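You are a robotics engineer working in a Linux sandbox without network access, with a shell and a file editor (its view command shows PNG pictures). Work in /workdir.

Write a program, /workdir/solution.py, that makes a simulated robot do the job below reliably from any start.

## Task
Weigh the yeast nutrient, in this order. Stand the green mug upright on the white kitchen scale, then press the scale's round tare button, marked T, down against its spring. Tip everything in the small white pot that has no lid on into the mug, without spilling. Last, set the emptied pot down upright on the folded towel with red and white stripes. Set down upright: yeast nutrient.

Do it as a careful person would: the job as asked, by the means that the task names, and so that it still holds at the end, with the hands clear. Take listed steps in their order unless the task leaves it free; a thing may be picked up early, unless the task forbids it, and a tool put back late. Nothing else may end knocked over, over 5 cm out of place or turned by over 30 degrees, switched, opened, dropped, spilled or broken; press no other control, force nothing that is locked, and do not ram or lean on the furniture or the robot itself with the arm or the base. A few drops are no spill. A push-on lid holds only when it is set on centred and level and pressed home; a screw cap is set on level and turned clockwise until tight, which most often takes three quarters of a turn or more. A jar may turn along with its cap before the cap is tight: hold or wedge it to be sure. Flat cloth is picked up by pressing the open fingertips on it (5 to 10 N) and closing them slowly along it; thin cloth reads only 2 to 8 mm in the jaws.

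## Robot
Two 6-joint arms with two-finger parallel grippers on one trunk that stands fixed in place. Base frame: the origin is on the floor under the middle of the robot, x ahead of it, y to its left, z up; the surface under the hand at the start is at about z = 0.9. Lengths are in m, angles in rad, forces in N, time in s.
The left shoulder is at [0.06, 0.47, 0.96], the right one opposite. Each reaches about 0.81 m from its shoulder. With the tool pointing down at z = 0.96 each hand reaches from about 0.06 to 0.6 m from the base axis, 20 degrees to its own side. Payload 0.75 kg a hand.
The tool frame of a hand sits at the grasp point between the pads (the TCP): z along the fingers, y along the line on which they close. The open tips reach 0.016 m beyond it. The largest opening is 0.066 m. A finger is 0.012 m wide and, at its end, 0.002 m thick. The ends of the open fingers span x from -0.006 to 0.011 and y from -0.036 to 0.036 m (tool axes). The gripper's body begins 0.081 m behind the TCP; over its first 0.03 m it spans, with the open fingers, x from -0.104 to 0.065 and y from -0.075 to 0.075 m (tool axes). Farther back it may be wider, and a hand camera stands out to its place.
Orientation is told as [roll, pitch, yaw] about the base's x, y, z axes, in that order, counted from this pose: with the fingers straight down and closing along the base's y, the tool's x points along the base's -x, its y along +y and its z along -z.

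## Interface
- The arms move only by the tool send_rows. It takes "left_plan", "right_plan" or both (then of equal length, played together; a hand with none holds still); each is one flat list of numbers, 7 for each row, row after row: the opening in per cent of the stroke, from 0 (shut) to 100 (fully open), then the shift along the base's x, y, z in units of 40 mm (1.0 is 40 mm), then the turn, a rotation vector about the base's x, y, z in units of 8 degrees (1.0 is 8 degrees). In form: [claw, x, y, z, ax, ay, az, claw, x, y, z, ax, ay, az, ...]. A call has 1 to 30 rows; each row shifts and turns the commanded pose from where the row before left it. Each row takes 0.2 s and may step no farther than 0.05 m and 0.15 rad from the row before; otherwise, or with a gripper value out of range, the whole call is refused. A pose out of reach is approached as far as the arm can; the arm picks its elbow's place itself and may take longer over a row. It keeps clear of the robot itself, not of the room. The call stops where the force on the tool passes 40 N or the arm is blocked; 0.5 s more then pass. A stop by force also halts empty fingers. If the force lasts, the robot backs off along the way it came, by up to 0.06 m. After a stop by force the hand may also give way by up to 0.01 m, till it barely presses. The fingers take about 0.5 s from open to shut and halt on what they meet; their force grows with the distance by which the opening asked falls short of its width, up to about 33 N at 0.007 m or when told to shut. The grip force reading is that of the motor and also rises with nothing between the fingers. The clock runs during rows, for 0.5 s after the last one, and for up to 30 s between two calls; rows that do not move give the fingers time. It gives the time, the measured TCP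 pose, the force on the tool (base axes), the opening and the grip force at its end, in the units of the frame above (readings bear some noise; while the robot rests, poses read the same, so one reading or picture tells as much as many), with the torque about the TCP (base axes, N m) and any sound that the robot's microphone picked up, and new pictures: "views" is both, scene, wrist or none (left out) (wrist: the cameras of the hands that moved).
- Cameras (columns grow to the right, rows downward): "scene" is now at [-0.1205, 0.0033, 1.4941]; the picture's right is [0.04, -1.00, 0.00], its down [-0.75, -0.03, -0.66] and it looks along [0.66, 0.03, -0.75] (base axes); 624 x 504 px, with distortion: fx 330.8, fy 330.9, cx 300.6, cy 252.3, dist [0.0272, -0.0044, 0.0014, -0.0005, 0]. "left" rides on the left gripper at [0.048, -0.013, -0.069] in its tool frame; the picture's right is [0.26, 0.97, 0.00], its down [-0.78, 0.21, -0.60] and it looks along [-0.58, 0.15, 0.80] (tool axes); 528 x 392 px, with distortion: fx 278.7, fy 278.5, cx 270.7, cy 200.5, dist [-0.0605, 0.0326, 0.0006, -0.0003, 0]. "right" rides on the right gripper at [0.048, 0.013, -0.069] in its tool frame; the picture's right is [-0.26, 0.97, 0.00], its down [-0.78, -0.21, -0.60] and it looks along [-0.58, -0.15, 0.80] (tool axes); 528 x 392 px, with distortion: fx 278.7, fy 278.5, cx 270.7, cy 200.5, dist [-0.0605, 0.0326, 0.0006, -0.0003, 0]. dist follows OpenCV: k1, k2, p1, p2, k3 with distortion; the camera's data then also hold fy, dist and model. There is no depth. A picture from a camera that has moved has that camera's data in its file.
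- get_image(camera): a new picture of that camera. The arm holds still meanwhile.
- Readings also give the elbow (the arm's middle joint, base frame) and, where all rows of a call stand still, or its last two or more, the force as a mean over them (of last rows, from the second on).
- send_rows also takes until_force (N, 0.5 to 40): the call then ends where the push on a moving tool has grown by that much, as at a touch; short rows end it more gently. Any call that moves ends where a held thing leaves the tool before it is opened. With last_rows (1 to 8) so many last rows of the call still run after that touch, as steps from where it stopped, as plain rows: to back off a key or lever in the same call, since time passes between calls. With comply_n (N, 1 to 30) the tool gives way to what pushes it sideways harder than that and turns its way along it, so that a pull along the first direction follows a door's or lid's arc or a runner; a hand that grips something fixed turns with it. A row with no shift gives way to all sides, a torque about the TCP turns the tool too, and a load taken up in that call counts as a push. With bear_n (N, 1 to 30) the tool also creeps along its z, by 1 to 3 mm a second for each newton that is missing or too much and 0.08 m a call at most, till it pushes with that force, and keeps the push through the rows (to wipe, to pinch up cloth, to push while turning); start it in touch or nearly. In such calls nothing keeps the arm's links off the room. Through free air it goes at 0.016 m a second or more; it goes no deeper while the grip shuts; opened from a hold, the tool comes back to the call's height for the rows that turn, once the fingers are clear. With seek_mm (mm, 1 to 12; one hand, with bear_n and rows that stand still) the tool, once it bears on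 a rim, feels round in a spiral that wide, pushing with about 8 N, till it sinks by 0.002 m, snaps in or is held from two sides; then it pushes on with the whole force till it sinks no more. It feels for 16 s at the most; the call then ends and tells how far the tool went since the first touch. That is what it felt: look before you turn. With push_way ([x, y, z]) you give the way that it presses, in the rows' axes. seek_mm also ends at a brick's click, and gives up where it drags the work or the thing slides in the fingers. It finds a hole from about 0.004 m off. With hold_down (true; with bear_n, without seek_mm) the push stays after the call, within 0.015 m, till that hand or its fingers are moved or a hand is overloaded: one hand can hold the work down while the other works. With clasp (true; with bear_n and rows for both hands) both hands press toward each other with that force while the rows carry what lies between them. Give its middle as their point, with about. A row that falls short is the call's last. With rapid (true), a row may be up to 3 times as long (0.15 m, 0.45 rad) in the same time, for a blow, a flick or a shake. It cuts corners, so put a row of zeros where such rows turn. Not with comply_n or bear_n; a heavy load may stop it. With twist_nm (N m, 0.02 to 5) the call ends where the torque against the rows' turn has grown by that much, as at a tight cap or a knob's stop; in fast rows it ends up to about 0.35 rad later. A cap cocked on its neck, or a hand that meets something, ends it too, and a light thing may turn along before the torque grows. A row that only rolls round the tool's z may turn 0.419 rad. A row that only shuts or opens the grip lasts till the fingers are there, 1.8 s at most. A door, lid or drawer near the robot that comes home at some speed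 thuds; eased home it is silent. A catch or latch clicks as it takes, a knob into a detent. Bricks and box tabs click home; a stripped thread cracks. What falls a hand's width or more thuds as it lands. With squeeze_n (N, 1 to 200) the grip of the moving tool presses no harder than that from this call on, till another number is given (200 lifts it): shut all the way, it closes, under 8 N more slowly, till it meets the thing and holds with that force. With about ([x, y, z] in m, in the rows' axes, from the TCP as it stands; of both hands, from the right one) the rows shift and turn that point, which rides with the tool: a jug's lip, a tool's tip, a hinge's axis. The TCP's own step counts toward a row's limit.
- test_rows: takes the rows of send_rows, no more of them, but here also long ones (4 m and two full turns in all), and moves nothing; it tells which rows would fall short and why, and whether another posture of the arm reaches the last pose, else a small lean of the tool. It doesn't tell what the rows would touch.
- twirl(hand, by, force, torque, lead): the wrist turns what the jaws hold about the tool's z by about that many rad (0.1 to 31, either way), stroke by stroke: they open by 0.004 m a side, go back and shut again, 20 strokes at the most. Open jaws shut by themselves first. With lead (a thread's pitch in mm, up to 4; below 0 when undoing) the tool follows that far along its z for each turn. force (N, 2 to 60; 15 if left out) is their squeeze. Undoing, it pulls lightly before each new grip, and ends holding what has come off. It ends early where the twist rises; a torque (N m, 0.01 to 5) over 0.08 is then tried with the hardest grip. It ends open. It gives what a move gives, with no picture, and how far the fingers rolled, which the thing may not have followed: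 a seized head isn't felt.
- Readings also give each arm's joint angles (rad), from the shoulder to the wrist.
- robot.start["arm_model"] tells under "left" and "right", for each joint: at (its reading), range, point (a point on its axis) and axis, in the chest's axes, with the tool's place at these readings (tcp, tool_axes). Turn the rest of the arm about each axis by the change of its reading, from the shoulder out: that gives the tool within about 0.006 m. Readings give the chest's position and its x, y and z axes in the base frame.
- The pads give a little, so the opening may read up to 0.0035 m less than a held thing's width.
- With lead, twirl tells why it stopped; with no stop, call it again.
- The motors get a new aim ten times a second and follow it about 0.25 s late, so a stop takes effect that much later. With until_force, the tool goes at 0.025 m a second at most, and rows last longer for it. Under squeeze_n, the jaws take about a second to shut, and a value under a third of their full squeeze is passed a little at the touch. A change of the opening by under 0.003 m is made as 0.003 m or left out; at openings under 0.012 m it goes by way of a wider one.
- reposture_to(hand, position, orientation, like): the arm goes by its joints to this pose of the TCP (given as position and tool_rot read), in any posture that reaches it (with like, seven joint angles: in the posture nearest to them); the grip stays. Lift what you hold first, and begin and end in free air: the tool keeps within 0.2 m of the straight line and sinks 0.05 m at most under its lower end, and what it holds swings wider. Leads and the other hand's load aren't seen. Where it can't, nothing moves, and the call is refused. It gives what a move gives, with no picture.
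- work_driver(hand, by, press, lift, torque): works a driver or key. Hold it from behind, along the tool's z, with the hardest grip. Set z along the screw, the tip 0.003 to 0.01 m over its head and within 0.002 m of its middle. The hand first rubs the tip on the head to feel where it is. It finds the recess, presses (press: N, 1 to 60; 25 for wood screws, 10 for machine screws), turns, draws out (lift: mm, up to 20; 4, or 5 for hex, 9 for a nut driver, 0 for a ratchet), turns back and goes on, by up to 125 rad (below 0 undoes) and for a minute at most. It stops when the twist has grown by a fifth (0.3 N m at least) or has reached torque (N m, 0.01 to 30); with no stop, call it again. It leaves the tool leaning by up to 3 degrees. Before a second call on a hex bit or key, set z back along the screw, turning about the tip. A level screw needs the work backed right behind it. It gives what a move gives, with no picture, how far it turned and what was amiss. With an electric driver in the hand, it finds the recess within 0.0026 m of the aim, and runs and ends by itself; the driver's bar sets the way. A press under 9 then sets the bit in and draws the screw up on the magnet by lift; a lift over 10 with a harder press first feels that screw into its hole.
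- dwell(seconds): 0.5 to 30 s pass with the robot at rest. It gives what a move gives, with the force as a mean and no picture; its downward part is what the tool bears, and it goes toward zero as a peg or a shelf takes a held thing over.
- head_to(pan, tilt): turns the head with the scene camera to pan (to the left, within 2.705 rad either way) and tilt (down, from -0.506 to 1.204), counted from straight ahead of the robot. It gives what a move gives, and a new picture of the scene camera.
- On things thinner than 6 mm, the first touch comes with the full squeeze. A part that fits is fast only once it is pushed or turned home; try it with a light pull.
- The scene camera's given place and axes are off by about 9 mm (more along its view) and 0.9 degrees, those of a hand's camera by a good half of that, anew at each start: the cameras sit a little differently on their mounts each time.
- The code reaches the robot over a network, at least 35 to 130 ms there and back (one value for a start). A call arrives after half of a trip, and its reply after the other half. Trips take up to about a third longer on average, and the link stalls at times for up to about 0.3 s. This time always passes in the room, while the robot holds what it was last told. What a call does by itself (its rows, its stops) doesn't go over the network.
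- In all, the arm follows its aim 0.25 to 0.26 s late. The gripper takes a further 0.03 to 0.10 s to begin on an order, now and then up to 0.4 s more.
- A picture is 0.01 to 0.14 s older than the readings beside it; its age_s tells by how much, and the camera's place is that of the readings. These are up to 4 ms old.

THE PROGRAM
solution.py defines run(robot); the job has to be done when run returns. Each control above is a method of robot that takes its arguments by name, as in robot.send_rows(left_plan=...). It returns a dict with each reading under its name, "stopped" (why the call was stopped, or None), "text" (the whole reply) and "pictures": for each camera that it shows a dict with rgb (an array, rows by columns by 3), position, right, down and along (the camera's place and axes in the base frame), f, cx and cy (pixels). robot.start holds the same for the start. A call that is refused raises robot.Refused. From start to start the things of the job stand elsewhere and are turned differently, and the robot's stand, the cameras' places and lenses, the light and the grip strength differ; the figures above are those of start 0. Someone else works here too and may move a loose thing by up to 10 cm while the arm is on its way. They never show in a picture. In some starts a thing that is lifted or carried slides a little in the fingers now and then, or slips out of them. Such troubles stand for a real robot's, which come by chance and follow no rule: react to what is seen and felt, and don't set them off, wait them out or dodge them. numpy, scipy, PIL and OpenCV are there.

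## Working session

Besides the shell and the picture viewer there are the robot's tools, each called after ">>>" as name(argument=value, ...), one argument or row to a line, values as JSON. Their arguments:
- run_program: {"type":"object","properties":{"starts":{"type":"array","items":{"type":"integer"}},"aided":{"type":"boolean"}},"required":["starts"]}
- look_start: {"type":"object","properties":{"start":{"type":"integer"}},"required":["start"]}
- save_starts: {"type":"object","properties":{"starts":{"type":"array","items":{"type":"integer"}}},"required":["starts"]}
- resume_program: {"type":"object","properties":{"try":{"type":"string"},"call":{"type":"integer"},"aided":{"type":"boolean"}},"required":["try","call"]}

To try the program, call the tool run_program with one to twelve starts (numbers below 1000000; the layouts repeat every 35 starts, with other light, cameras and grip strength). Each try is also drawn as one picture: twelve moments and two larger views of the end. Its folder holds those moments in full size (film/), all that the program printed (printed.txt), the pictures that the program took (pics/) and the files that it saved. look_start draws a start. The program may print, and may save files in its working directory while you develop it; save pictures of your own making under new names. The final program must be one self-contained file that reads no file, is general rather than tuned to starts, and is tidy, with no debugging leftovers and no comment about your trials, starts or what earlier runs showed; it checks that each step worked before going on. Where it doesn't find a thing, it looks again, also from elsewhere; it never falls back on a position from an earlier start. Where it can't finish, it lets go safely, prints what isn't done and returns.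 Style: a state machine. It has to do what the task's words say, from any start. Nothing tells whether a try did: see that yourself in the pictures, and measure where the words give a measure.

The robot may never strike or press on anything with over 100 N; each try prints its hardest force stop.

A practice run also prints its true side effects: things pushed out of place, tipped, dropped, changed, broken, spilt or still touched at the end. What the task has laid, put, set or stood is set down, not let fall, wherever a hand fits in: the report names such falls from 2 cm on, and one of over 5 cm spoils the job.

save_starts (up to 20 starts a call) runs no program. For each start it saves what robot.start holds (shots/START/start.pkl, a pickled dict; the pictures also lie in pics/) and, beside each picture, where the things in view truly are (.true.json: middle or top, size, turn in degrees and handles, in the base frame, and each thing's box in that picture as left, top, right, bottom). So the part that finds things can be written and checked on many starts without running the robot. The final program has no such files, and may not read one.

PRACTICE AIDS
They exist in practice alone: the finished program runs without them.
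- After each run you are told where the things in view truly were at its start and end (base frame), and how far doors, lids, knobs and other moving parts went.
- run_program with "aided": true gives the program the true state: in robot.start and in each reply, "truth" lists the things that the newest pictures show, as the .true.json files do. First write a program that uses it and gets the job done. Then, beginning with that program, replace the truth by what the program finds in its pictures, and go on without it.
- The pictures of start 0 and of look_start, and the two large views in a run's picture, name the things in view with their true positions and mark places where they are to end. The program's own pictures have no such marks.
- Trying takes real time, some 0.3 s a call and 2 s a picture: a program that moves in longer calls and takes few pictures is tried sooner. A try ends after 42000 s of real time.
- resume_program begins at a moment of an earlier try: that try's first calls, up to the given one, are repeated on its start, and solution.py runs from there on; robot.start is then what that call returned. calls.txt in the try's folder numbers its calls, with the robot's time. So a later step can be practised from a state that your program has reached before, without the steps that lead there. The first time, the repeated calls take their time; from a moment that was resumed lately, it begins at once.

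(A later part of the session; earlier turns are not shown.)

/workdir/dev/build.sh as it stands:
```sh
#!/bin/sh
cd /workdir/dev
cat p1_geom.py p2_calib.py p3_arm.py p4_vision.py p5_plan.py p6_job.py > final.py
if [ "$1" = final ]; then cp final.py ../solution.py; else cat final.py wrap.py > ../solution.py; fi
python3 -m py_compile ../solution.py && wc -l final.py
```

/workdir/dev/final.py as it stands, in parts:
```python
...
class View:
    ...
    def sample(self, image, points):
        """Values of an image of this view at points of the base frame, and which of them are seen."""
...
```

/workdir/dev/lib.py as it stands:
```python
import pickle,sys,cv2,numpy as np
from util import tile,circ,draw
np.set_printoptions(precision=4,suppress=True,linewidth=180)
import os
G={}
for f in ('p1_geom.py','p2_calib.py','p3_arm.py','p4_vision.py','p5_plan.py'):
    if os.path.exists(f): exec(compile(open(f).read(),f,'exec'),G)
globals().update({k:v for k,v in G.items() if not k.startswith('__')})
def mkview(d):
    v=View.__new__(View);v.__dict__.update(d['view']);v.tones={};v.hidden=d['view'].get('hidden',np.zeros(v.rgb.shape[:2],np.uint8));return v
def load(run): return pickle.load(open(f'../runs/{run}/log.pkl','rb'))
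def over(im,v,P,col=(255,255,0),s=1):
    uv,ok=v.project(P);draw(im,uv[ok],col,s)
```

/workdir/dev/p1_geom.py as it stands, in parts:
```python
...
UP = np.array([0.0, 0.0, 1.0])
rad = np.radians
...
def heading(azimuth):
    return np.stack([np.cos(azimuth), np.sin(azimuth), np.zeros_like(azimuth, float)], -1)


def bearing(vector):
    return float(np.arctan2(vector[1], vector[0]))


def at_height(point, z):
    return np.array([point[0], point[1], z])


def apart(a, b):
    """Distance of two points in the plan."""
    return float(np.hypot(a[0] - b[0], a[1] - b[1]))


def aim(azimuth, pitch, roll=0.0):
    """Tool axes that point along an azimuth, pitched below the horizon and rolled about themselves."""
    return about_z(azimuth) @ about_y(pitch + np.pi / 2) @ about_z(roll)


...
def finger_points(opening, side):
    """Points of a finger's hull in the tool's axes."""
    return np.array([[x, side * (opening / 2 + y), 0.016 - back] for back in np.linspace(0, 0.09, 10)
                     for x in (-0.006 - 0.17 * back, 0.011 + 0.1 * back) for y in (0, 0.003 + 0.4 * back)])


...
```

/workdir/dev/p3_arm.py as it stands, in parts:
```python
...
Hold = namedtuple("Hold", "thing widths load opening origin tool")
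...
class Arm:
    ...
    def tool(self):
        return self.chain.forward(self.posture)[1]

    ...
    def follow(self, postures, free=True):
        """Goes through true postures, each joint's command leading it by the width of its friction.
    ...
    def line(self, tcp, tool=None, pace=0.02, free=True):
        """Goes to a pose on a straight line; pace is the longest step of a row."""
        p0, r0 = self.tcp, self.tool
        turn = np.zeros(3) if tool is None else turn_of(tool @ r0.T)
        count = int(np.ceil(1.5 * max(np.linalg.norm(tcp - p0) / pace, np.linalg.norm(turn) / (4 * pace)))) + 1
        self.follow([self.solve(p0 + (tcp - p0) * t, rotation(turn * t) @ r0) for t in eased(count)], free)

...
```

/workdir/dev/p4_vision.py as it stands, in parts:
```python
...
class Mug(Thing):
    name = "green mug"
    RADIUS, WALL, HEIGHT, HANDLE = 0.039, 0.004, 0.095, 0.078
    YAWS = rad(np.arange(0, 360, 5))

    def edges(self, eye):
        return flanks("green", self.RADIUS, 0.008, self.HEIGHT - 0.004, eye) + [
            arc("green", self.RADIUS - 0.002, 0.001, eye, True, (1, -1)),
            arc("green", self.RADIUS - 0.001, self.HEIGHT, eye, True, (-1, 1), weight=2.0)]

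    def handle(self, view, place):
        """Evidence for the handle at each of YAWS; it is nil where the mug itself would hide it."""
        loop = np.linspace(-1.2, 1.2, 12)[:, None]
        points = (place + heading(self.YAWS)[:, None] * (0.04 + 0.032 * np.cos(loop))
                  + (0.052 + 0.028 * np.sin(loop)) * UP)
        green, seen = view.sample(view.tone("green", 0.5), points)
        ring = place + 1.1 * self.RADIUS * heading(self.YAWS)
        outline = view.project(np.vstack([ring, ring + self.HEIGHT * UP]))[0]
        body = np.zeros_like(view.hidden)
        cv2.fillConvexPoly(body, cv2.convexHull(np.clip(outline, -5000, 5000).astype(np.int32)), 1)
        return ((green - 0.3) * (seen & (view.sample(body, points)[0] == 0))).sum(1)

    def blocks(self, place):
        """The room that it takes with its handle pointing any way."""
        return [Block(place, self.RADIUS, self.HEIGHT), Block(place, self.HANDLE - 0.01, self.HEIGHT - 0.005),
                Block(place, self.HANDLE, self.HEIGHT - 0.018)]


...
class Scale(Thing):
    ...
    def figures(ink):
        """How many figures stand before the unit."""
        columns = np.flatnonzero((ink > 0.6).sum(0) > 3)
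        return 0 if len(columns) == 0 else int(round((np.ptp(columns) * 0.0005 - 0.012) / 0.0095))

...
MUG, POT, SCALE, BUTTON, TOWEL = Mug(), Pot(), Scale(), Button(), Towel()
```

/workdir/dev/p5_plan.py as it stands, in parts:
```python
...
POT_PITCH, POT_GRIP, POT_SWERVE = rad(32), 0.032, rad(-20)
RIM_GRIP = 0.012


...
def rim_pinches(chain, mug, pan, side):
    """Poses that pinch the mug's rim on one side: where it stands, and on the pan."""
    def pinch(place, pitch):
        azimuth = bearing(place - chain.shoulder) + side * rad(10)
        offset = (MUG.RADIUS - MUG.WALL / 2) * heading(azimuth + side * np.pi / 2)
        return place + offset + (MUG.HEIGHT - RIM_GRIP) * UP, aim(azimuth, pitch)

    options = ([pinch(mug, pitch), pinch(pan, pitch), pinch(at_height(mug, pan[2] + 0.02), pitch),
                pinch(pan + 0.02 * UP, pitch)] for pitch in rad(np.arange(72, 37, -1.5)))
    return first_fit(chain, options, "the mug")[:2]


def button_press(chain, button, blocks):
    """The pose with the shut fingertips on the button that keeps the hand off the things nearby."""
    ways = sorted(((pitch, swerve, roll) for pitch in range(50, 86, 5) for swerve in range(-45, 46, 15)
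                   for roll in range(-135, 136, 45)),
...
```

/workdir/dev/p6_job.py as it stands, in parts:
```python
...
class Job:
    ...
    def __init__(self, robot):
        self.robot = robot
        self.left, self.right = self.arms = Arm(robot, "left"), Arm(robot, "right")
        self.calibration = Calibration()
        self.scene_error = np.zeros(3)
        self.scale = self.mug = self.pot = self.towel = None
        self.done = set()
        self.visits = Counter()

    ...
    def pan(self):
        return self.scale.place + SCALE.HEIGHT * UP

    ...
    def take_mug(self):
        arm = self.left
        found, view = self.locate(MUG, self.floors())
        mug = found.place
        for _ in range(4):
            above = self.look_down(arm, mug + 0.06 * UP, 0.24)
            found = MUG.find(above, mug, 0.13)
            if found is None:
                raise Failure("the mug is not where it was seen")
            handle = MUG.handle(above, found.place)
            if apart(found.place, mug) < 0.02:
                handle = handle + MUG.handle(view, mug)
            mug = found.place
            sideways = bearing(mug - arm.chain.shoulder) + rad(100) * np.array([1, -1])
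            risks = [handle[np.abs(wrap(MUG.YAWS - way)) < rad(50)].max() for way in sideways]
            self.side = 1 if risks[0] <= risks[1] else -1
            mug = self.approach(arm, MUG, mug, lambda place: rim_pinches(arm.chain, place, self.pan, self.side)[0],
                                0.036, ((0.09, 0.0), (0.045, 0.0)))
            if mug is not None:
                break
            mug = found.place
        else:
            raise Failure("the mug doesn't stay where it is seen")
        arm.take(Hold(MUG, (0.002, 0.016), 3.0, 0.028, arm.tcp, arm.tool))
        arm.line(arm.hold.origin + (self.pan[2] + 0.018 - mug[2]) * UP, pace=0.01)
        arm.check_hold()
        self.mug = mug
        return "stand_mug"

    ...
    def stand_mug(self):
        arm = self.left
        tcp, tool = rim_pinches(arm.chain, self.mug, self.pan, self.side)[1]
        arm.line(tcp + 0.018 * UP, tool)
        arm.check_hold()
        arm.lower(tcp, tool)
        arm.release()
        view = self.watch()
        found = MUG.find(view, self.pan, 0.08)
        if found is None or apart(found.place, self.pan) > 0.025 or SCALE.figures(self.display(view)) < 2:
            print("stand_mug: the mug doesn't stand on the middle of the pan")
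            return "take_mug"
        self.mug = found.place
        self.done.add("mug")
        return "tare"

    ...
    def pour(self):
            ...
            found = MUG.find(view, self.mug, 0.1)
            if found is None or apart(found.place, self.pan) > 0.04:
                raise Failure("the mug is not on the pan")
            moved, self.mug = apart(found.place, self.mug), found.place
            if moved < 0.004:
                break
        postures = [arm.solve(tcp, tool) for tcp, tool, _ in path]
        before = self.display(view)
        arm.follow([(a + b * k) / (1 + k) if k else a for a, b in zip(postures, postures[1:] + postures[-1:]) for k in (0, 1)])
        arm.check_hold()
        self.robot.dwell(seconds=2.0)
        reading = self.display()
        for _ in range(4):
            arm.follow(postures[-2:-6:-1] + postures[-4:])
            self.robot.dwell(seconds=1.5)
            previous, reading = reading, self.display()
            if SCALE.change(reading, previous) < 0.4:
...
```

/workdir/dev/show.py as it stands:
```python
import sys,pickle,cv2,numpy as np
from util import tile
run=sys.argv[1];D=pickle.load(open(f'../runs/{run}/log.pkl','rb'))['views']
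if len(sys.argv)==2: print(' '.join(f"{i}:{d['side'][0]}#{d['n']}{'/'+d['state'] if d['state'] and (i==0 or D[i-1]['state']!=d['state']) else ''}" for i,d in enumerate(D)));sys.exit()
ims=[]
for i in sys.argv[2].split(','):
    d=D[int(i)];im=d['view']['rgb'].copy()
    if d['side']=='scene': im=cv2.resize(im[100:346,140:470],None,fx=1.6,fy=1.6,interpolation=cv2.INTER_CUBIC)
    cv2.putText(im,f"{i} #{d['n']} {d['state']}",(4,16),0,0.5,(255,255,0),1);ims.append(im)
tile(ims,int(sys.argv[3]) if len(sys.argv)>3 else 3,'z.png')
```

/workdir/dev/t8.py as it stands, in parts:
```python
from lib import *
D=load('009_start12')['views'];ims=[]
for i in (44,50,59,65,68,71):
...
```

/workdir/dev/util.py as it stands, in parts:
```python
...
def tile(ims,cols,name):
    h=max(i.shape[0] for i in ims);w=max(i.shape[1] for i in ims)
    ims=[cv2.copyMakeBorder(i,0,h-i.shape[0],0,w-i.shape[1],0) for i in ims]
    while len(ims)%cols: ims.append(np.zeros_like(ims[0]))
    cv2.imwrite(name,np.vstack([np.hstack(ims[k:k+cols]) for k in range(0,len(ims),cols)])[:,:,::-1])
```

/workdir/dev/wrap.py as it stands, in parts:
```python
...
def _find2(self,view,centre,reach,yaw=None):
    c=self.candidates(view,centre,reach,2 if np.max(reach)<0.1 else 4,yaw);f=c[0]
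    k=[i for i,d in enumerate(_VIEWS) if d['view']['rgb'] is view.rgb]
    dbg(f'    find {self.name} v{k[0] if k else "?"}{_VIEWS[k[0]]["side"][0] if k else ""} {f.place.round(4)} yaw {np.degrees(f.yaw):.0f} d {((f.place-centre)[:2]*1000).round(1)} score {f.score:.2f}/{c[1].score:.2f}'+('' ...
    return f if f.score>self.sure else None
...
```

View /workdir/dev/z.png

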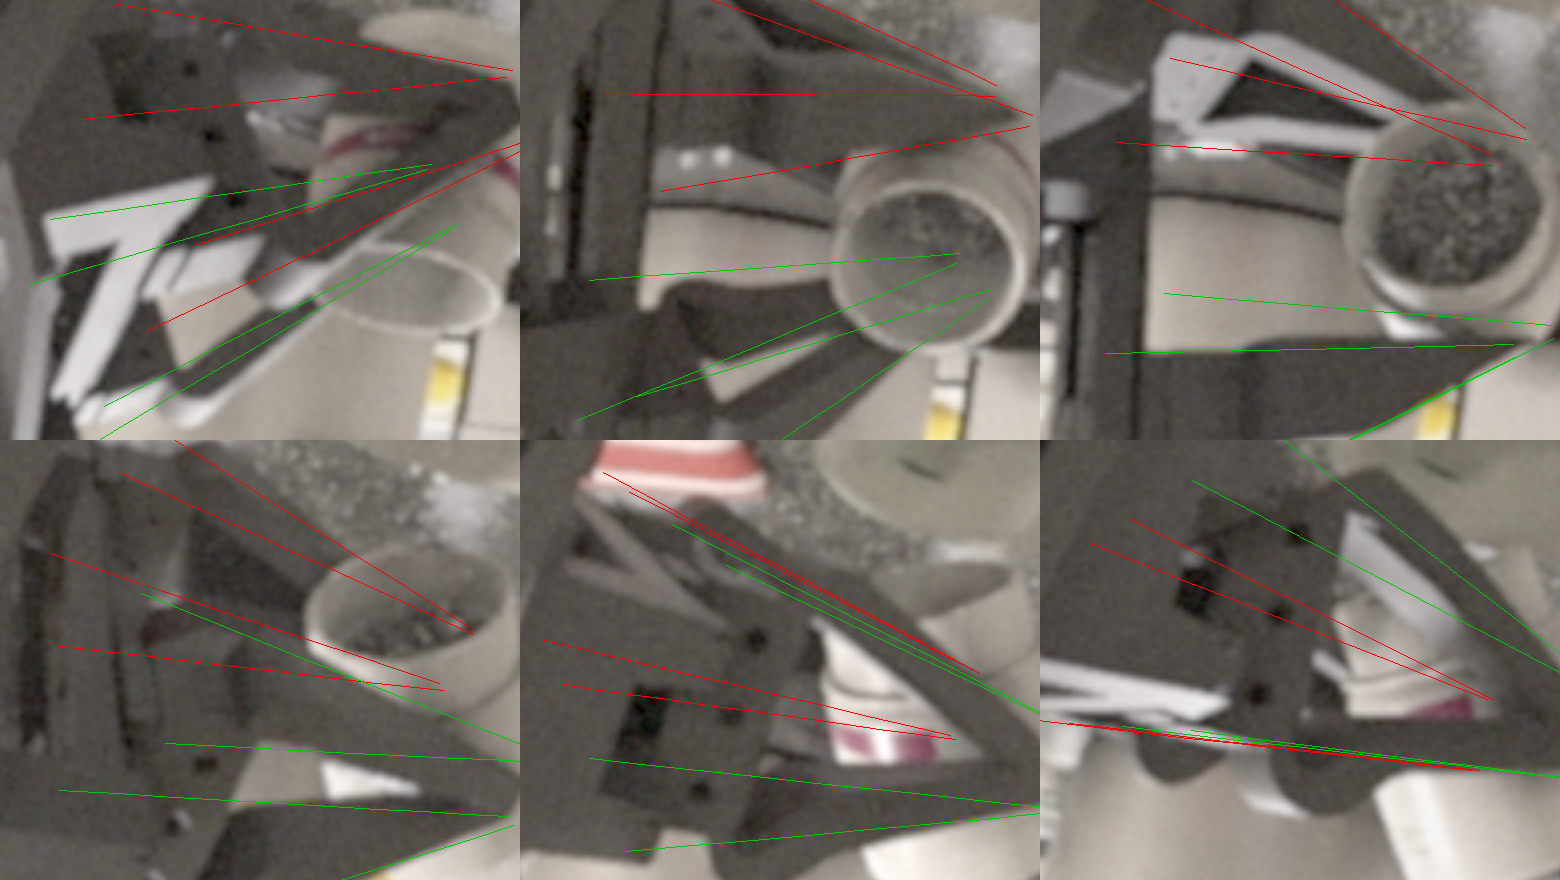

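```bash
cd /workdir/dev; cat > t9.py <<'E'
from lib import *
D=load('009_start12')['views'];ims=[]
def rect(v,tcp,tool,y,lab):
    x,z=np.meshgrid(np.arange(0.05,-0.05,-0.00025),np.arange(-0.09,0.03,0.00025),indexing='ij')
    P=tcp+np.stack([x,np.full_like(x,y),z],-1)@tool.T
    v.hidden[:]=0
    im,ok=v.sample(v.rgb,P);im=np.clip(im.astype(float)**0.55*12,0,255).astype(np.uint8)*ok[...,None].astype(np.uint8)
    im=np.ascontiguousarray(im)
    for k in range(0,400,40): cv2.line(im,(0,k),(480,k),(0,120,255) if k!=200 else (255,0,0),1)
    for k in range(0,480,40): cv2.line(im,(k,0),(k,400),(0,120,255) if k!=360 else (255,0,0),1)
    cv2.putText(im,lab,(4,16),0,0.5,(255,255,0),1);return im
for i in (44,68,71):
    v=mkview(D[i]);d=D[i+1];sd=np.sign((v.place-d['tcp'])@d['tool'][:,1])
    ims.append(rect(v,d['tcp'],d['tool'],sd*(d['width']/2+0.008),f'{i} {sd}'))
D=load('010_start12')['views']
for i,sd in ((14,1),(54,-1),(14,-1)):
    d=D[i];ims.append(rect(mkview(d),d['tcp'],d['tool'],sd*d['width']/2,f'own {i} {sd}'))
tile(ims,3,'z.png')
E
python3 t9.py
```

```text
(no output)
```

View /workdir/dev/z.png

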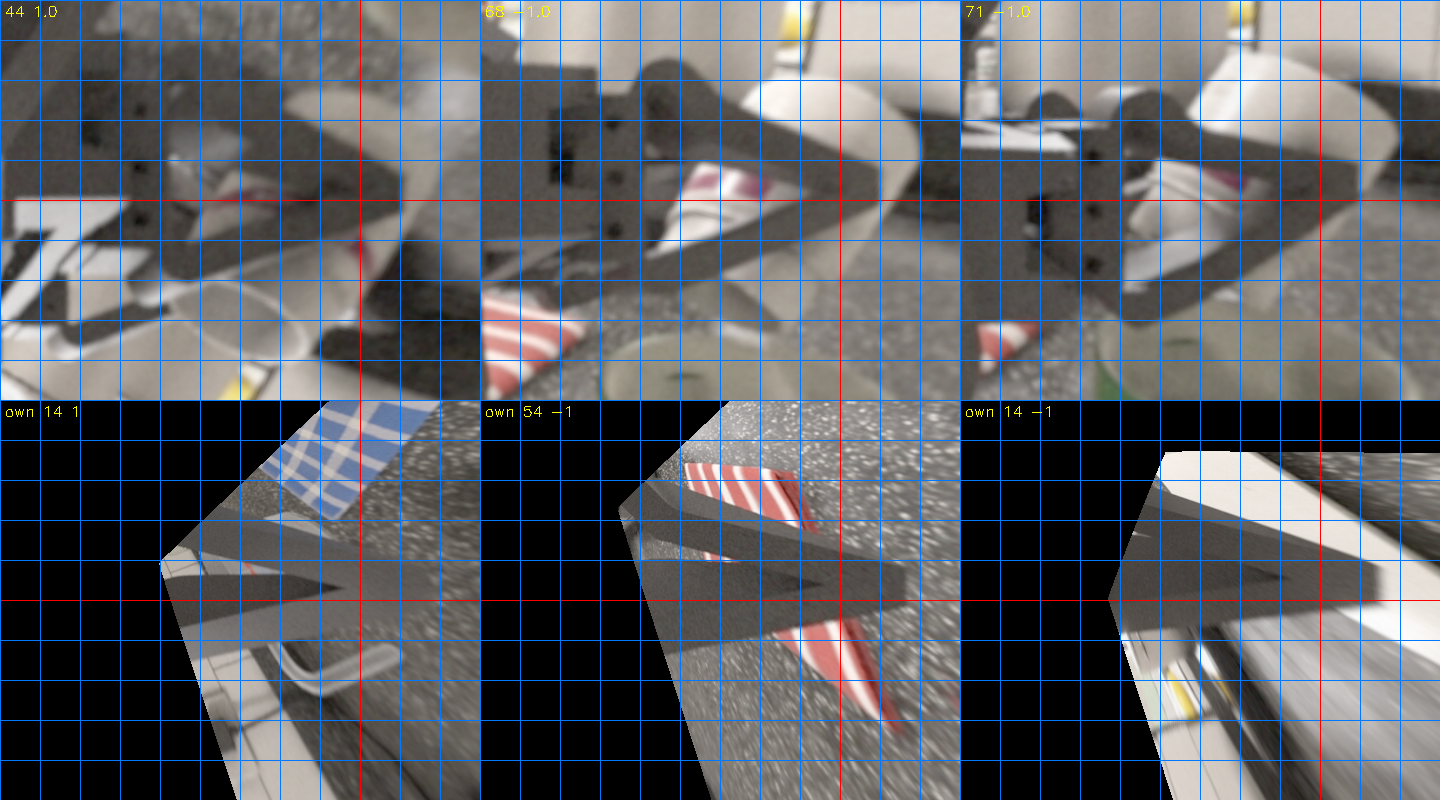

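```bash
cd /workdir/dev; python3 - <<'E'
import re
def sub(f,a,b):
    s=open(f).read();assert s.count(a)==1,(f,a,s.count(a));open(f,'w').write(s.replace(a,b))
sub('wrap.py','{c[1].score:.2f}','{c[-1].score:.2f}')
sub('p4_vision.py','(np.ptp(columns) * 0.0005 - 0.012) / 0.0095','(np.ptp(columns) * 0.0005 - 0.0185) / 0.01')
sub('p1_geom.py','''    return np.array([[x, side * (opening / 2 + y), 0.016 - back] for back in np.linspace(0, 0.09, 10)
                     for x in (-0.006 - 0.17 * back, 0.011 + 0.1 * back) for y in (0, 0.003 + 0.4 * back)])''',
'''    return np.array([[0.003 + edge * (0.006 + 0.35 * min(back, 0.06)), side * (opening / 2 + y), 0.016 - back]
                     for back in np.linspace(0, 0.09, 10) for edge in (-1, 1) for y in (0, 0.003 + 0.35 * back)])''')
sub('p5_plan.py','''RIM_GRIP = 0.012
''','')
sub('p5_plan.py','''    """Poses that pinch the mug's rim on one side: where it stands, and on the pan."""
    def pinch(place, pitch):
        azimuth = bearing(place - chain.shoulder) + side * rad(10)
        offset = (MUG.RADIUS - MUG.WALL / 2) * heading(azimuth + side * np.pi / 2)
        return place + offset + (MUG.HEIGHT - RIM_GRIP) * UP, aim(azimuth, pitch)

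    options = ([pinch(mug, pitch), pinch(pan, pitch), pinch(at_height(mug, pan[2] + 0.02), pitch),
                pinch(pan + 0.02 * UP, pitch)] for pitch in rad(np.arange(72, 37, -1.5)))
''','''    """Poses that pinch the mug's rim on one side: where it stands, and on the pan.

    The flatter the fingers lie, the less of the inner one fits into the mouth.
    """
    def pinch(place, pitch):
        azimuth = bearing(place - chain.shoulder) + side * rad(10)
        offset = (MUG.RADIUS - 0.005) * heading(azimuth + side * np.pi / 2) + 0.005 * heading(azimuth)
        depth = np.interp(pitch, rad([43, 72]), [0.006, 0.018])
        return place + offset + (MUG.HEIGHT - depth) * UP, aim(azimuth, pitch)

    spot = pan - 0.012 * heading(bearing(pan - chain.shoulder))
    options = ([pinch(mug, pitch), pinch(spot, pitch), pinch(at_height(mug, pan[2] + 0.02), pitch),
                pinch(spot + 0.02 * UP, pitch)] for pitch in rad(np.arange(72, 37, -1.5)))
''')
sub('p4_vision.py','RADIUS, WALL, HEIGHT, HANDLE = 0.039, 0.004, 0.095, 0.078','RADIUS, HEIGHT, HANDLE = 0.039, 0.095, 0.078')
sub('p6_job.py','0.036, ((0.09, 0.0), (0.045, 0.0)))','0.03, ((0.09, 0.0), (0.045, 0.0)))')
sub('p6_job.py','Hold(MUG, (0.002, 0.016), 3.0, 0.028,','Hold(MUG, (0.002, 0.018), 3.0, 0.028,')
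sub('p6_job.py','apart(found.place, self.pan) > 0.025 or','apart(found.place, self.pan) > 0.03 or')
sub('p6_job.py','''        self.done = set()''','''        self.side = 1
        self.done = set()''')
sub('p6_job.py','''        arm.follow([(a + b * k) / (1 + k) if k else a for a, b in zip(postures, postures[1:] + postures[-1:]) for k in (0, 1)])''',
'''        arm.follow([q for a, b in zip(postures, postures[1:]) for q in ((a + b) / 2, b)])''')
E
cat t7.py; python3 t7.py
```

```text
from lib import *
from lay import layout
S=pickle.load(open('../shots/0/start.pkl','rb'))
class Rb: start=S
L,R=Arm(Rb,'left'),Arm(Rb,'right')
def ang(arm,tcp,tool):
    z=tool[:,2];p=np.degrees(np.arcsin(-z[2]));az=bearing(z);r=turn_of(aim(az,rad(p)).T@tool)[2]
    q=arm.chain.inverse(tcp,tool)
    return f'p{p:.0f} s{np.degrees(wrap(az-bearing(tcp-arm.chain.shoulder))):.0f} r{np.degrees(r):.0f} q3 {q[2]:.2f} q5 {q[4]:.2f}'
for s in range(35):
    l=layout(s);sc=Found(at_height(l['pan'],0.9),0.0,1);tw=Found(l['towel'],l['ty'],1);out=f'{s}'
    for n,f in (('mug',lambda:ang(L,*rim_pinches(L.chain,l['mug'],l['pan'],1)[1])),('tare',lambda:ang(R,*button_press(R.chain,SCALE.point(sc,SCALE.BUTTON),MUG.blocks(l['pan'])+[Block(l['pot'],0.024,0.06)]))),
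        ('pot',lambda:ang(R,*pot_grasp(R.chain,l['pot'],MUG.blocks(l['pan'])+[SCALE.block(sc),TOWEL.block(tw)]))),('tow',lambda:ang(R,*pot_grasp(R.chain,l['towel']+0.017*UP,MUG.blocks(l['pan'])+[SCALE.block(sc)]))),
        ('vm',lambda:ang(L,*viewpoint(L,l['mug']+0.06*UP,0.24))[:3]),('vp',lambda:ang(R,*viewpoint(R,l['pot']+0.04*UP,0.2))[:3]),('vt',lambda:ang(R,*viewpoint(R,l['towel']+0.057*UP,0.2))[:3])):
        try: out+=f' |{n} '+f()
        except Failure as e: out+=f' |{n} FAIL'
    print(out)
0 |mug p65 s7 r0 q3 1.01 q5 1.12 |tare p70 s0 r0 q3 1.60 q5 0.87 |pot p32 s-27 r0 q3 2.50 q5 0.68 |tow p32 s-20 r-0 q3 1.91 q5 0.42 |vm p80 |vp p90 |vt p80
1 |mug p65 s7 r0 q3 1.01 q5 1.12 |tare p75 s0 r0 q3 1.50 q5 1.01 |pot p32 s-20 r0 q3 2.36 q5 0.50 |tow p32 s-20 r-0 q3 2.15 q5 0.45 |vm p90 |vp p90 |vt p90
2 |mug p65 s7 r0 q3 1.03 q5 1.12 |tare p70 s15 r0 q3 1.20 q5 1.04 |pot p32 s-20 r0 q3 2.00 q5 0.43 |tow p32 s-20 r-0 q3 1.93 q5 0.42 |vm p80 |vp p85 |vt p80
3 |mug p65 s7 r0 q3 1.01 q5 1.12 |tare p70 s0 r0 q3 1.60 q5 0.87 |pot p32 s-27 r0 q3 2.51 q5 0.68 |tow p32 s-20 r0 q3 1.88 q5 0.42 |vm p75 |vp p90 |vt p80
4 |mug p72 s6 r0 q3 1.09 q5 1.23 |tare p70 s0 r0 q3 1.39 q5 0.95 |pot p32 s-20 r0 q3 2.37 q5 0.51 |tow p32 s-20 r0 q3 2.25 q5 0.47 |vm p90 |vp p90 |vt p90
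5 |mug p65 s7 r0 q3 1.01 q5 1.12 |tare p80 s0 r0 q3 1.40 q5 1.14 |pot p32 s-20 r0 q3 2.34 q5 0.50 |tow p32 s-20 r0 q3 2.19 q5 0.45 |vm p90 |vp p90 |vt p90
6 |mug p72 s6 r0 q3 1.09 q5 1.23 |tare p70 s0 r0 q3 1.39 q5 0.95 |pot p32 s-20 r0 q3 2.33 q5 0.49 |tow p32 s-20 r0 q3 1.77 q5 0.41 |vm p85 |vp p90 |vt p75
7 |mug p72 s6 r0 q3 1.31 q5 1.15 |tare p70 s0 r0 q3 1.12 q5 1.06 |pot p32 s-20 r0 q3 2.48 q5 0.53 |tow p32 s-20 r-0 q3 2.09 q5 0.44 |vm p90 |vp p90 |vt p85
8 |mug p65 s7 r0 q3 1.01 q5 1.12 |tare p70 s0 r0 q3 1.60 q5 0.87 |pot p32 s-20 r0 q3 2.47 q5 0.53 |tow p32 s-20 r0 q3 2.05 q5 0.43 |vm p90 |vp p90 |vt p85
9 |mug p65 s7 r0 q3 1.01 q5 1.12 |tare p70 s0 r0 q3 1.60 q5 0.87 |pot p32 s-20 r0 q3 2.40 q5 0.51 |tow p32 s-20 r0 q3 1.88 q5 0.42 |vm p90 |vp p90 |vt p80
10 |mug p72 s6 r0 q3 1.31 q5 1.15 |tare p70 s0 r0 q3 1.12 q5 1.06 |pot p32 s-20 r0 q3 2.45 q5 0.52 |tow p32 s-20 r0 q3 1.88 q5 0.42 |vm p90 |vp p90 |vt p80
11 |mug p65 s7 r0 q3 1.01 q5 1.12 |tare p70 s0 r0 q3 1.60 q5 0.87 |pot p32 s-27 r0 q3 2.48 q5 0.67 |tow p32 s-20 r0 q3 1.88 q5 0.42 |vm p75 |vp p90 |vt p80
12 |mug p45 s7 r0 q3 1.00 q5 0.74 |tare p70 s0 r0 q3 1.27 q5 1.00 |pot p32 s-20 r-0 q3 2.42 q5 0.52 |tow p32 s-20 r0 q3 1.85 q5 0.41 |vm p70 |vp p90 |vt p75
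13 |mug p45 s7 r0 q3 1.00 q5 0.74 |tare p70 s0 r0 q3 1.27 q5 1.00 |pot p32 s-20 r0 q3 2.43 q5 0.52 |tow p32 s-20 r0 q3 1.75 q5 0.41 |vm p70 |vp p90 |vt p75
14 |mug p65 s7 r0 q3 1.01 q5 1.12 |tare p70 s0 r0 q3 1.60 q5 0.87 |pot p32 s-20 r0 q3 2.40 q5 0.51 |tow p32 s-20 r0 q3 1.88 q5 0.42 |vm p90 |vp p90 |vt p80
15 |mug p72 s6 r0 q3 1.09 q5 1.23 |tare p70 s0 r0 q3 1.39 q5 0.95 |pot p32 s-27 r0 q3 2.50 q5 0.68 |tow p32 s-20 r0 q3 1.77 q5 0.41 |vm p90 |vp p90 |vt p75
16 |mug p72 s6 r0 q3 1.31 q5 1.15 |tare p70 s0 r0 q3 1.12 q5 1.06 |pot p32 s-20 r0 q3 2.51 q5 0.54 |tow p32 s-20 r0 q3 1.98 q5 0.42 |vm p90 |vp p90 |vt p80
17 |mug p56 s7 r0 q3 1.00 q5 0.95 |tare p70 s0 r-0 q3 1.45 q5 0.93 |pot p32 s-20 r0 q3 2.34 q5 0.50 |tow p32 s-20 r0 q3 1.60 q5 0.41 |vm p80 |vp p90 |vt p70
18 |mug p65 s7 r0 q3 1.03 q5 1.12 |tare p70 s0 r-0 q3 1.22 q5 1.02 |pot p32 s-20 r0 q3 2.05 q5 0.44 |tow p32 s-20 r0 q3 2.03 q5 0.43 |vm p80 |vp p85 |vt p85
19 |mug p65 s7 r0 q3 1.01 q5 1.12 |tare p70 s0 r0 q3 1.60 q5 0.87 |pot p32 s-27 r0 q3 2.50 q5 0.68 |tow p32 s-20 r0 q3 1.88 q5 0.42 |vm p90 |vp p90 |vt p80
20 |mug p45 s7 r0 q3 1.00 q5 0.74 |tare p70 s0 r0 q3 1.27 q5 1.00 |pot p32 s-20 r0 q3 2.09 q5 0.45 |tow p32 s-20 r-0 q3 1.37 q5 0.44 |vm p85 |vp p90 |vt p60
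21 |mug p45 s7 r0 q3 1.00 q5 0.74 |tare p70 s0 r0 q3 1.27 q5 1.00 |pot p32 s-20 r0 q3 2.42 q5 0.52 |tow p32 s-20 r0 q3 1.83 q5 0.41 |vm p80 |vp p90 |vt p75
22 |mug p45 s7 r0 q3 1.00 q5 0.74 |tare p70 s0 r0 q3 1.27 q5 1.00 |pot p32 s-20 r0 q3 2.35 q5 0.50 |tow p32 s-20 r0 q3 1.37 q5 0.44 |vm p80 |vp p90 |vt p60
23 |mug p65 s7 r0 q3 1.03 q5 1.12 |tare p70 s0 r-0 q3 1.22 q5 1.02 |pot p32 s-20 r0 q3 2.18 q5 0.46 |tow p32 s-20 r0 q3 1.54 q5 0.42 |vm p75 |vp p90 |vt p65
24 |mug p65 s7 r0 q3 1.01 q5 1.12 |tare p70 s0 r0 q3 1.60 q5 0.87 |pot p32 s-20 r0 q3 2.39 q5 0.51 |tow p32 s-20 r0 q3 1.88 q5 0.42 |vm p80 |vp p90 |vt p80
25 |mug p65 s7 r0 q3 1.01 q5 1.12 |tare p70 s0 r0 q3 1.60 q5 0.87 |pot p32 s-35 r-0 q3 2.52 q5 0.83 |tow p32 s-20 r0 q3 2.06 q5 0.43 |vm p90 |vp p90 |vt p85
26 |mug p65 s7 r0 q3 1.03 q5 1.12 |tare p70 s0 r-0 q3 1.22 q5 1.02 |pot p32 s-20 r0 q3 2.37 q5 0.50 |tow p32 s-20 r0 q3 1.51 q5 0.42 |vm p85 |vp p90 |vt p65
27 |mug p65 s7 r0 q3 1.03 q5 1.12 |tare p70 s0 r-0 q3 1.22 q5 1.02 |pot p32 s-20 r0 q3 2.36 q5 0.50 |tow p32 s-20 r0 q3 1.86 q5 0.41 |vm p75 |vp p90 |vt p80
28 |mug p65 s7 r0 q3 1.01 q5 1.12 |tare p70 s-15 r0 q3 1.59 q5 0.90 |pot p32 s-20 r0 q3 2.30 q5 0.49 |tow p32 s-20 r-0 q3 2.14 q5 0.45 |vm p90 |vp p90 |vt p90
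29 |mug p72 s6 r0 q3 1.31 q5 1.15 |tare p70 s0 r0 q3 1.12 q5 1.06 |pot p32 s-20 r0 q3 2.46 q5 0.53 |tow p32 s-20 r0 q3 1.87 q5 0.42 |vm p90 |vp p90 |vt p80
30 |mug p56 s7 r0 q3 1.00 q5 0.95 |tare p70 s0 r-0 q3 1.45 q5 0.93 |pot p32 s-27 r0 q3 2.54 q5 0.69 |tow p32 s-20 r0 q3 2.04 q5 0.43 |vm p80 |vp p90 |vt p85
31 |mug p45 s7 r0 q3 1.00 q5 0.74 |tare p70 s0 r0 q3 1.27 q5 1.00 |pot p32 s-20 r0 q3 2.42 q5 0.52 |tow p32 s-20 r0 q3 1.68 q5 0.41 |vm p80 |vp p90 |vt p70
32 |mug p65 s7 r0 q3 1.01 q5 1.12 |tare p70 s0 r0 q3 1.60 q5 0.87 |pot p32 s-20 r0 q3 2.52 q5 0.54 |tow p32 s-20 r0 q3 1.96 q5 0.42 |vm p80 |vp p90 |vt p80
33 |mug p72 s6 r0 q3 1.31 q5 1.15 |tare p70 s0 r0 q3 1.12 q5 1.06 |pot p32 s-20 r0 q3 2.28 q5 0.48 |tow p32 s-20 r0 q3 1.68 q5 0.41 |vm p90 |vp p90 |vt p70
34 |mug p65 s7 r0 q3 1.03 q5 1.12 |tare p70 s0 r-0 q3 1.22 q5 1.02 |pot p32 s-27 r0 q3 2.49 q5 0.67 |tow p32 s-20 r-0 q3 1.57 q5 0.42 |vm p85 |vp p90 |vt p70
```

```bash
cd /workdir/dev; ./build.sh
```

```text
1227 final.py
```

>>> run_program(
  starts=[12,0],
  aided=true,
)

```text
start 12: the program ran to its end; ended at 489 s after 216 calls; force stops 0; side effects: none; picture: runs/011_start12/film.png
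truly, at the start (base frame, m): mug middle [0.578, 0.162, 0.947], turned -79.0 degrees; kitchen scale pan top [0.548, 0.0, 0.918], turned -90.0 degrees; kitchen scale tare button middle [0.444, -0.055, 0.919], slid to -0.0 (shut 0.0, open 0.002); yeast nutrient pot middle [0.359, -0.189, 0.93], turned -137.0 degrees; folded tea towel middle [0.576, -0.266, 0.908], turned -26.0 degrees; tea towel middle [0.55, 0.432, 0.903], its own corners [[0.375, 0.534, 0.901], [0.378, 0.529, 0.903], [0.384, 0.531, 0.904], [0.389, 0.531, 0.906]], 26% lying open
truly, at the end (base frame, m): mug middle [0.559, -0.018, 0.965], turned -67.0 degrees; kitchen scale pan top [0.548, 0.0, 0.918], turned -90.0 degrees; kitchen scale tare button middle [0.444, -0.055, 0.919], slid to -0.0 (shut 0.0, open 0.002); yeast nutrient pot middle [0.571, -0.259, 0.947], turned -161.0 degrees; folded tea towel middle [0.577, -0.266, 0.908], turned -26.0 degrees; tea towel middle [0.55, 0.432, 0.903], its own corners [[0.375, 0.534, 0.901], [0.378, 0.529, 0.903], [0.384, 0.531, 0.904], [0.389, 0.531, 0.906]], 26% lying open
truly, parts that move: kitchen scale tare button slides from 0 (shut) to 2 (open) mm: -0 at the start, -0 to 2 on the way, -0 at the end; narrow top drawer slides from 0 (shut) to 420 (open) mm: 0 at the start, 0 to 0 on the way, 0 at the end; induction plate heat dial turns from 210 (shut) to 0 (open) degrees: 210 at the start, 210 to 210 on the way, 210 at the end; kettle switch turns from 0 (shut) to 14 (open) degrees: 0 at the start, 0 to 0 on the way, 0 at the end; kettle lid turns from 0 (shut) to 82 (open) degrees: -0 at the start, -0 to -0 on the way, -0 at the end; narrow middle drawer slides from 0 (shut) to 420 (open) mm: 0 at the start, 0 to 0 on the way, 0 at the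 end
take_pot: the pot doesn't stay where it is seen
Done.

start 0: the program ran to its end; ended at 295 s after 133 calls; force stops 0; side effects: none; picture: runs/011_start0/film.png
truly, at the start (base frame, m): mug middle [0.489, 0.173, 0.947], turned -172.0 degrees; kitchen scale pan top [0.448, 0.0, 0.918], turned -90.0 degrees; kitchen scale tare button middle [0.344, -0.055, 0.919], slid to -0.0 (shut 0.0, open 0.002); yeast nutrient pot middle [0.292, -0.18, 0.93], turned -114.0 degrees; folded tea towel middle [0.531, -0.204, 0.908], turned 109.0 degrees; tea towel middle [0.45, 0.432, 0.903], its own corners [[0.275, 0.534, 0.901], [0.278, 0.529, 0.903], [0.284, 0.531, 0.904], [0.289, 0.531, 0.906]], 26% lying open; induction plate heat dial middle [0.619, -0.55, 0.937], turned to 210.0 degrees (shut 210.0, open 0.0)
truly, at the end (base frame, m): mug middle [0.433, -0.011, 0.965], turned -157.0 degrees; kitchen scale pan top [0.448, 0.0, 0.918], turned -90.0 degrees; kitchen scale tare button middle [0.344, -0.055, 0.919], slid to -0.0 (shut 0.0, open 0.002); yeast nutrient pot middle [0.514, -0.202, 0.947], turned -126.0 degrees; folded tea towel middle [0.531, -0.204, 0.908], turned 109.0 degrees; tea towel middle [0.45, 0.432, 0.903], its own corners [[0.275, 0.534, 0.901], [0.278, 0.529, 0.903], [0.284, 0.531, 0.904], [0.289, 0.531, 0.906]], 26% lying open; induction plate heat dial middle [0.619, -0.55, 0.937], turned to 210.0 degrees (shut 210.0, open 0.0)
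truly, parts that move: kitchen scale tare button slides from 0 (shut) to 2 (open) mm: -0 at the start, -0 to 2 on the way, -0 at the end; induction plate heat dial turns from 210 (shut) to 0 (open) degrees: 210 at the start, 210 to 210 on the way, 210 at the end; kettle switch turns from 0 (shut) to 14 (open) degrees: 0 at the start, 0 to 0 on the way, 0 at the end; kettle lid turns from 0 (shut) to 82 (open) degrees: -0 at the start, -0 to -0 on the way, -0 at the end; narrow top drawer slides from 0 (shut) to 420 (open) mm: 0 at the start, 0 to 0 on the way, 0 at the end; narrow middle drawer slides from 0 (shut) to 420 (open) mm: 0 at the start, 0 to 0 on the way, 0 at the end
Done.
```

```bash
cd /workdir; for r in 011_start12 011_start0; do echo $r; grep -v " line " runs/$r/trace.txt | cut -c1-170; done; cd dev; python3 show.py 011_start12; python3 show.py 011_start0
```

```text
011_start12
== calibrate #0 t=0.0
  calib 0.0002 30 [5, 5]
== survey #25 t=75.9
    find kitchen scale v10s [ 0.568 -0.002  0.9  ] yaw 0 d [88. -2.] score 0.77/0.42
    find kitchen scale v11l [ 0.552 -0.004  0.9  ] yaw -1 d [-16.  -2.] score 0.82/0.40
    find kitchen scale v12s [ 0.568 -0.002  0.9  ] yaw 0 d [16.  2.] score 0.77/0.32
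== take_mug #30 t=86.4
    find green mug v13s [0.5685 0.176  0.9   ] yaw 0 d [ 88.5 176. ] score 0.69/0.15
    find green mug v13s [0.559 0.075 0.918] yaw 0 d [ 7. 79.] score 0.07/0.01 NONE
    find green mug v14l [0.5755 0.179  0.9   ] yaw 0 d [7. 3.] score 0.73/0.13
    find green mug v15l [0.5765 0.179  0.9   ] yaw 0 d [1. 0.] score 0.69/0.22
    find green mug v16l [0.5755 0.179  0.9   ] yaw 0 d [-1.  0.] score 0.68/0.32
    find green mug v17l [0.5915 0.178  0.9   ] yaw 0 d [16. -1.] score 0.56/0.40
    find green mug v18l [0.576  0.1795 0.9   ] yaw 0 d [0.5 0.5] score 0.74/0.11
    find green mug v19l [0.576 0.18  0.9  ] yaw 0 d [0.  0.5] score 0.69/0.27
    find green mug v20l [0.576  0.1795 0.9   ] yaw 0 d [ 0.  -0.5] score 0.69/0.21
    find green mug v21l [0.5795 0.1785 0.9   ] yaw 0 d [ 3.5 -1. ] score 0.46/0.36
== stand_mug #51 t=126.3
    find green mug v22l [ 0.5555 -0.004   0.918 ] yaw 0 d [3.5 0. ] score 0.67/0.67
    figures 3 49.0
== tare #63 t=150.3
    find open white pot v24r [ 0.362  -0.1905  0.9   ] yaw 0 d [1.5 4.5] score 0.94/0.28
    find tare button v25r [ 0.4465 -0.0558  0.921 ] yaw 0 d [-0.7  1.9] score 0.95/0.29
    find tare button v26r [ 0.4469 -0.0561  0.921 ] yaw 0 d [ 0.4 -0.4] score 0.94/0.94
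  #74 t=169.2 send_rows STOP=None ['heard: click']
    figures 1 29.0
== take_pot #77 t=174.8
    find striped towel v28s [ 0.575 -0.27   0.9  ] yaw 66 d [  95. -270.] score 0.72/0.26
    find open white pot v30r [ 0.362 -0.191  0.9  ] yaw 0 d [1.5 4. ] score 0.94/0.31
    find open white pot v31r [ 0.3705 -0.1895  0.9   ] yaw 0 d [8.5 1.5] score 0.67/0.15
    find open white pot v32r [ 0.361 -0.19   0.9  ] yaw 0 d [-9.5 -0.5] score 0.68/0.49
    find open white pot v33r [ 0.356  -0.2015  0.9   ] yaw 0 d [ -5.  -11.5] score 0.50/0.44
    find open white pot v35r [ 0.3625 -0.191   0.9   ] yaw 0 d [2. 4.] score 0.94/0.38
    find open white pot v36r [ 0.3705 -0.189   0.9   ] yaw 0 d [8. 2.] score 0.68/0.33
    find open white pot v37r [ 0.364  -0.1895  0.9   ] yaw 0 d [-6.5 -0.5] score 0.57/0.45
    find open white pot v38r [ 0.357  -0.2115  0.9   ] yaw 0 d [ -7. -22.] score 0.47/0.45
    find open white pot v40r [ 0.3625 -0.191   0.9   ] yaw 0 d [2.  3.5] score 0.94/0.25
    find open white pot v41r [ 0.36  -0.191  0.9  ] yaw 0 d [-2.5  0. ] score 0.47/0.47
    find open white pot v42r [ 0.362  -0.1895  0.9   ] yaw 0 d [2.  1.5] score 0.64/0.64
    find open white pot v43r [ 0.356 -0.197  0.9  ] yaw 0 d [-6.  -7.5] score 0.47/0.47
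    find open white pot v45r [ 0.362  -0.1905  0.9   ] yaw 0 d [1.5 4.5] score 0.94/0.30
    find open white pot v46r [ 0.3685 -0.189   0.9   ] yaw 0 d [6.5 1.5] score 0.66/0.33
    find open white pot v47r [ 0.362 -0.19   0.9  ] yaw 0 d [-6.5 -1. ] score 0.66/0.53
    find open white pot v48r [ 0.3565 -0.1975  0.9   ] yaw 0 d [-5.5 -7.5] score 0.47/0.41
  FAIL the pot doesn't stay where it is seen
== take_pot #125 t=281.2
    find striped towel v49s [ 0.58 -0.27  0.9 ] yaw 66 d [ 100. -270.] score 0.66/0.28
    find open white pot v51r [ 0.3625 -0.1905  0.9   ] yaw 0 d [2.  4.5] score 0.94/0.29
    find open white pot v52r [ 0.37  -0.189  0.9  ] yaw 0 d [7.5 1.5] score 0.67/0.31
    find open white pot v53r [ 0.3625 -0.19    0.9   ] yaw 0 d [-7.5 -1. ] score 0.64/0.51
    find open white pot v54r [ 0.355 -0.2    0.9  ] yaw 0 d [ -7.5 -10. ] score 0.53/0.46
    find open white pot v56r [ 0.362  -0.1915  0.9   ] yaw 0 d [1.5 3.5] score 0.95/0.32
    find open white pot v57r [ 0.359 -0.191  0.9  ] yaw 0 d [-3.   0.5] score 0.63/0.63
    find open white pot v58r [ 0.362 -0.19   0.9  ] yaw 0 d [3. 1.] score 0.64/0.58
    find open white pot v59r [ 0.3565 -0.1975  0.9   ] yaw 0 d [-5.5 -7.5] score 0.46/0.44
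    find open white pot v61r [ 0.363  -0.1905  0.9   ] yaw 0 d [2.5 4.5] score 0.95/0.37
    find open white pot v62r [ 0.3665 -0.19    0.9   ] yaw 0 d [3.5 0.5] score 0.68/0.26
    find open white pot v63r [ 0.3615 -0.19    0.9   ] yaw 0 d [-5.  0.] score 0.61/0.48
    find open white pot v64r [ 0.3555 -0.2     0.9   ] yaw 0 d [ -6. -10.] score 0.48/0.34
    find open white pot v66r [ 0.3625 -0.19    0.9   ] yaw 0 d [2. 5.] score 0.94/0.34
    find open white pot v67r [ 0.3675 -0.1895  0.9   ] yaw 0 d [5.  0.5] score 0.69/0.27
    find open white pot v68r [ 0.361  -0.1905  0.9   ] yaw 0 d [-6.5 -1. ] score 0.72/0.55
    find open white pot v69r [ 0.357 -0.197  0.9  ] yaw 0 d [-4.  -6.5] score 0.46/0.45
== pour #170 t=377.6
    find green mug v70l [ 0.557  -0.0055  0.918 ] yaw 0 d [ 1.5 -1.5] score 0.66/0.16
    change 0.11
    change 0.78
== stand_pot #186 t=432.4
    find striped towel v75s [ 0.575 -0.26   0.9  ] yaw 66 d [  95. -260.] score 0.66/0.26
    find striped towel v76s [ 0.575 -0.255  0.9  ] yaw 69 d [  95. -255.] score 0.67/0.25
== review #204 t=466.3
    find striped towel v77s [ 0.58 -0.27  0.9 ] yaw 66 d [ 100. -270.] score 0.60/0.23
    find open white pot v79r [ 0.583  -0.2595  0.9   ] yaw 0 d [-17.5  13.5] score 0.62/0.28
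    find open white pot v80r [ 0.574 -0.261  0.917] yaw 0 d [-2.5  3. ] score 0.81/0.32
    find green mug v81s [ 0.5545 -0.0055  0.918 ] yaw 0 d [ 2.5 -1.5] score 0.64/0.55
011_start0
== calibrate #0 t=0.0
  calib 0.00018 29 [5, 5]
== survey #25 t=73.7
    find kitchen scale v10s [ 0.462 -0.011  0.9  ] yaw -1 d [-18. -11.] score 0.79/0.36
    find kitchen scale v11l [ 0.451 -0.005  0.9  ] yaw -2 d [-11.   6.] score 0.76/0.38
    find kitchen scale v12s [ 0.462 -0.011  0.9  ] yaw -1 d [11. -6.] score 0.79/0.28
== take_mug #31 t=85.1
    find green mug v13s [0.502  0.1715 0.9   ] yaw 0 d [ 22.  171.5] score 0.73/0.18
    find green mug v13s [0.3785 0.075  0.918 ] yaw 0 d [-72.5  80. ] score 0.01/0.00 NONE
    find green mug v14l [0.51  0.174 0.9  ] yaw 0 d [8.  2.5] score 0.60/0.09
    find green mug v15l [0.511 0.175 0.9  ] yaw 0 d [1. 1.] score 0.65/0.64
    find green mug v16l [0.5125 0.174  0.9   ] yaw 0 d [ 1.5 -1. ] score 0.65/0.65
    find green mug v17l [0.5125 0.1745 0.9   ] yaw 0 d [0.  0.5] score 0.72/0.72
== stand_mug #42 t=104.1
    find green mug v18l [ 0.4535 -0.0075  0.918 ] yaw 0 d [ 2.5 -2.5] score 0.63/0.48
    figures 3 49.0
== tare #55 t=128.3
    find open white pot v20r [ 0.294  -0.1805  0.9   ] yaw 0 d [1.5 4. ] score 0.94/0.31
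    find tare button v21r [ 0.346  -0.0558  0.921 ] yaw 0 d [0.4 1.5] score 0.93/0.35
    find tare button v22r [ 0.3463 -0.0561  0.921 ] yaw 0 d [ 0.4 -0.4] score 0.94/0.32
  #66 t=145.7 send_rows STOP=None ['heard: click']
    figures 1 28.5
== take_pot #69 t=151.0
    find striped towel v24s [ 0.56  -0.255  0.9  ] yaw 66 d [  80. -255.] score 0.22/0.09
    find open white pot v26r [ 0.2935 -0.1805  0.9   ] yaw 0 d [0.5 4. ] score 0.95/0.31
    find open white pot v27r [ 0.2955 -0.1805  0.9   ] yaw 0 d [2. 0.] score 0.67/0.48
    find open white pot v28r [ 0.295 -0.18   0.9  ] yaw 0 d [-0.5  0.5] score 0.60/0.47
    find open white pot v29r [ 0.2855 -0.1935  0.9   ] yaw 0 d [ -9.5 -13.5] score 0.48/0.47
    find open white pot v31r [ 0.2935 -0.18    0.9   ] yaw 0 d [1. 4.] score 0.94/0.26
    find open white pot v32r [ 0.295 -0.181  0.9  ] yaw 0 d [ 1.5 -1. ] score 0.60/0.47
    find open white pot v33r [ 0.2945 -0.18    0.9   ] yaw 0 d [-0.5  1. ] score 0.63/0.54
    find open white pot v34r [ 0.2945 -0.1795  0.9   ] yaw 0 d [0.  0.5] score 0.41/0.31
== pour #93 t=198.6
    find green mug v35l [ 0.453  -0.0075  0.918 ] yaw 0 d [-0.5  0. ] score 0.62/0.15
    change 0.04
    change 0.81
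== stand_pot #108 t=248.0
    find striped towel v40s [ 0.515 -0.205  0.9  ] yaw 12 d [  35. -205.] score 0.44/0.15
    find striped towel v41s [ 0.535 -0.195  0.9  ] yaw 18 d [  55. -195.] score 0.58/0.18
== review #123 t=275.6
    find striped towel v42s [ 0.53 -0.21  0.9 ] yaw 12 d [  50. -210.] score 0.50/0.21
    find open white pot v44r [ 0.515 -0.204  0.917] yaw 0 d [-1.5  4. ] score 0.83/0.33
    find green mug v45s [ 0.449 -0.007  0.918] yaw 0 d [-2. -2.] score 0.62/0.38
0:l#3/calibrate 1:l#5 2:l#8 3:l#10 4:l#12 5:r#15 6:r#17 7:r#20 8:r#22 9:r#24 10:s#26/survey 11:l#28 12:s#30 13:s#31/take_mug 14:l#33 15:l#35 16:l#37 17:l#39 18:l#43 19:l#45 20:l#47 21:l#49 22:l#63/stand_mug 23:s#64/tare 24:r#66 25:r#69 26:r#72 27:l#77 28:s#78/take_pot 29:s#79 30:r#81 31:r#83 32:r#85 33:r#87 34:s#90 35:r#92 36:r#94 37:r#96 38:r#98 39:s#101 40:r#103 41:r#105 42:r#107 43:r#109 44:s#112 45:r#114 46:r#116 47:r#118 48:r#120 49:s#126 50:s#127 51:r#129 52:r#131 53:r#133 54:r#135 55:s#138 56:r#140 57:r#142 58:r#144 59:r#146 60:s#149 61:r#151 62:r#153 63:r#155 64:r#157 65:s#160 66:r#162 67:r#164 68:r#166 69:r#168 70:l#174/pour 71:l#179 72:l#182 73:l#184 74:l#186 75:s#189/stand_pot 76:s#192 77:s#208/review 78:s#209 79:r#211 80:r#213 81:s#216
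0:l#3/calibrate 1:l#5 2:l#8 3:l#10 4:l#12 5:r#15 6:r#17 7:r#20 8:r#22 9:r#24 10:s#26/survey 11:l#28 12:s#31 13:s#32/take_mug 14:l#34 15:l#36 16:l#38 17:l#40 18:l#55/stand_mug 19:s#56/tare 20:r#58 21:r#61 22:r#63 23:l#69 24:s#70/take_pot 25:s#71 26:r#73 27:r#75 28:r#78 29:r#80 30:s#83 31:r#85 32:r#87 33:r#89 34:r#91 35:l#96/pour 36:l#101 37:l#104 38:l#106 39:l#108 40:s#110/stand_pot 41:s#113 42:s#127/review 43:s#128 44:r#130 45:s#133
```

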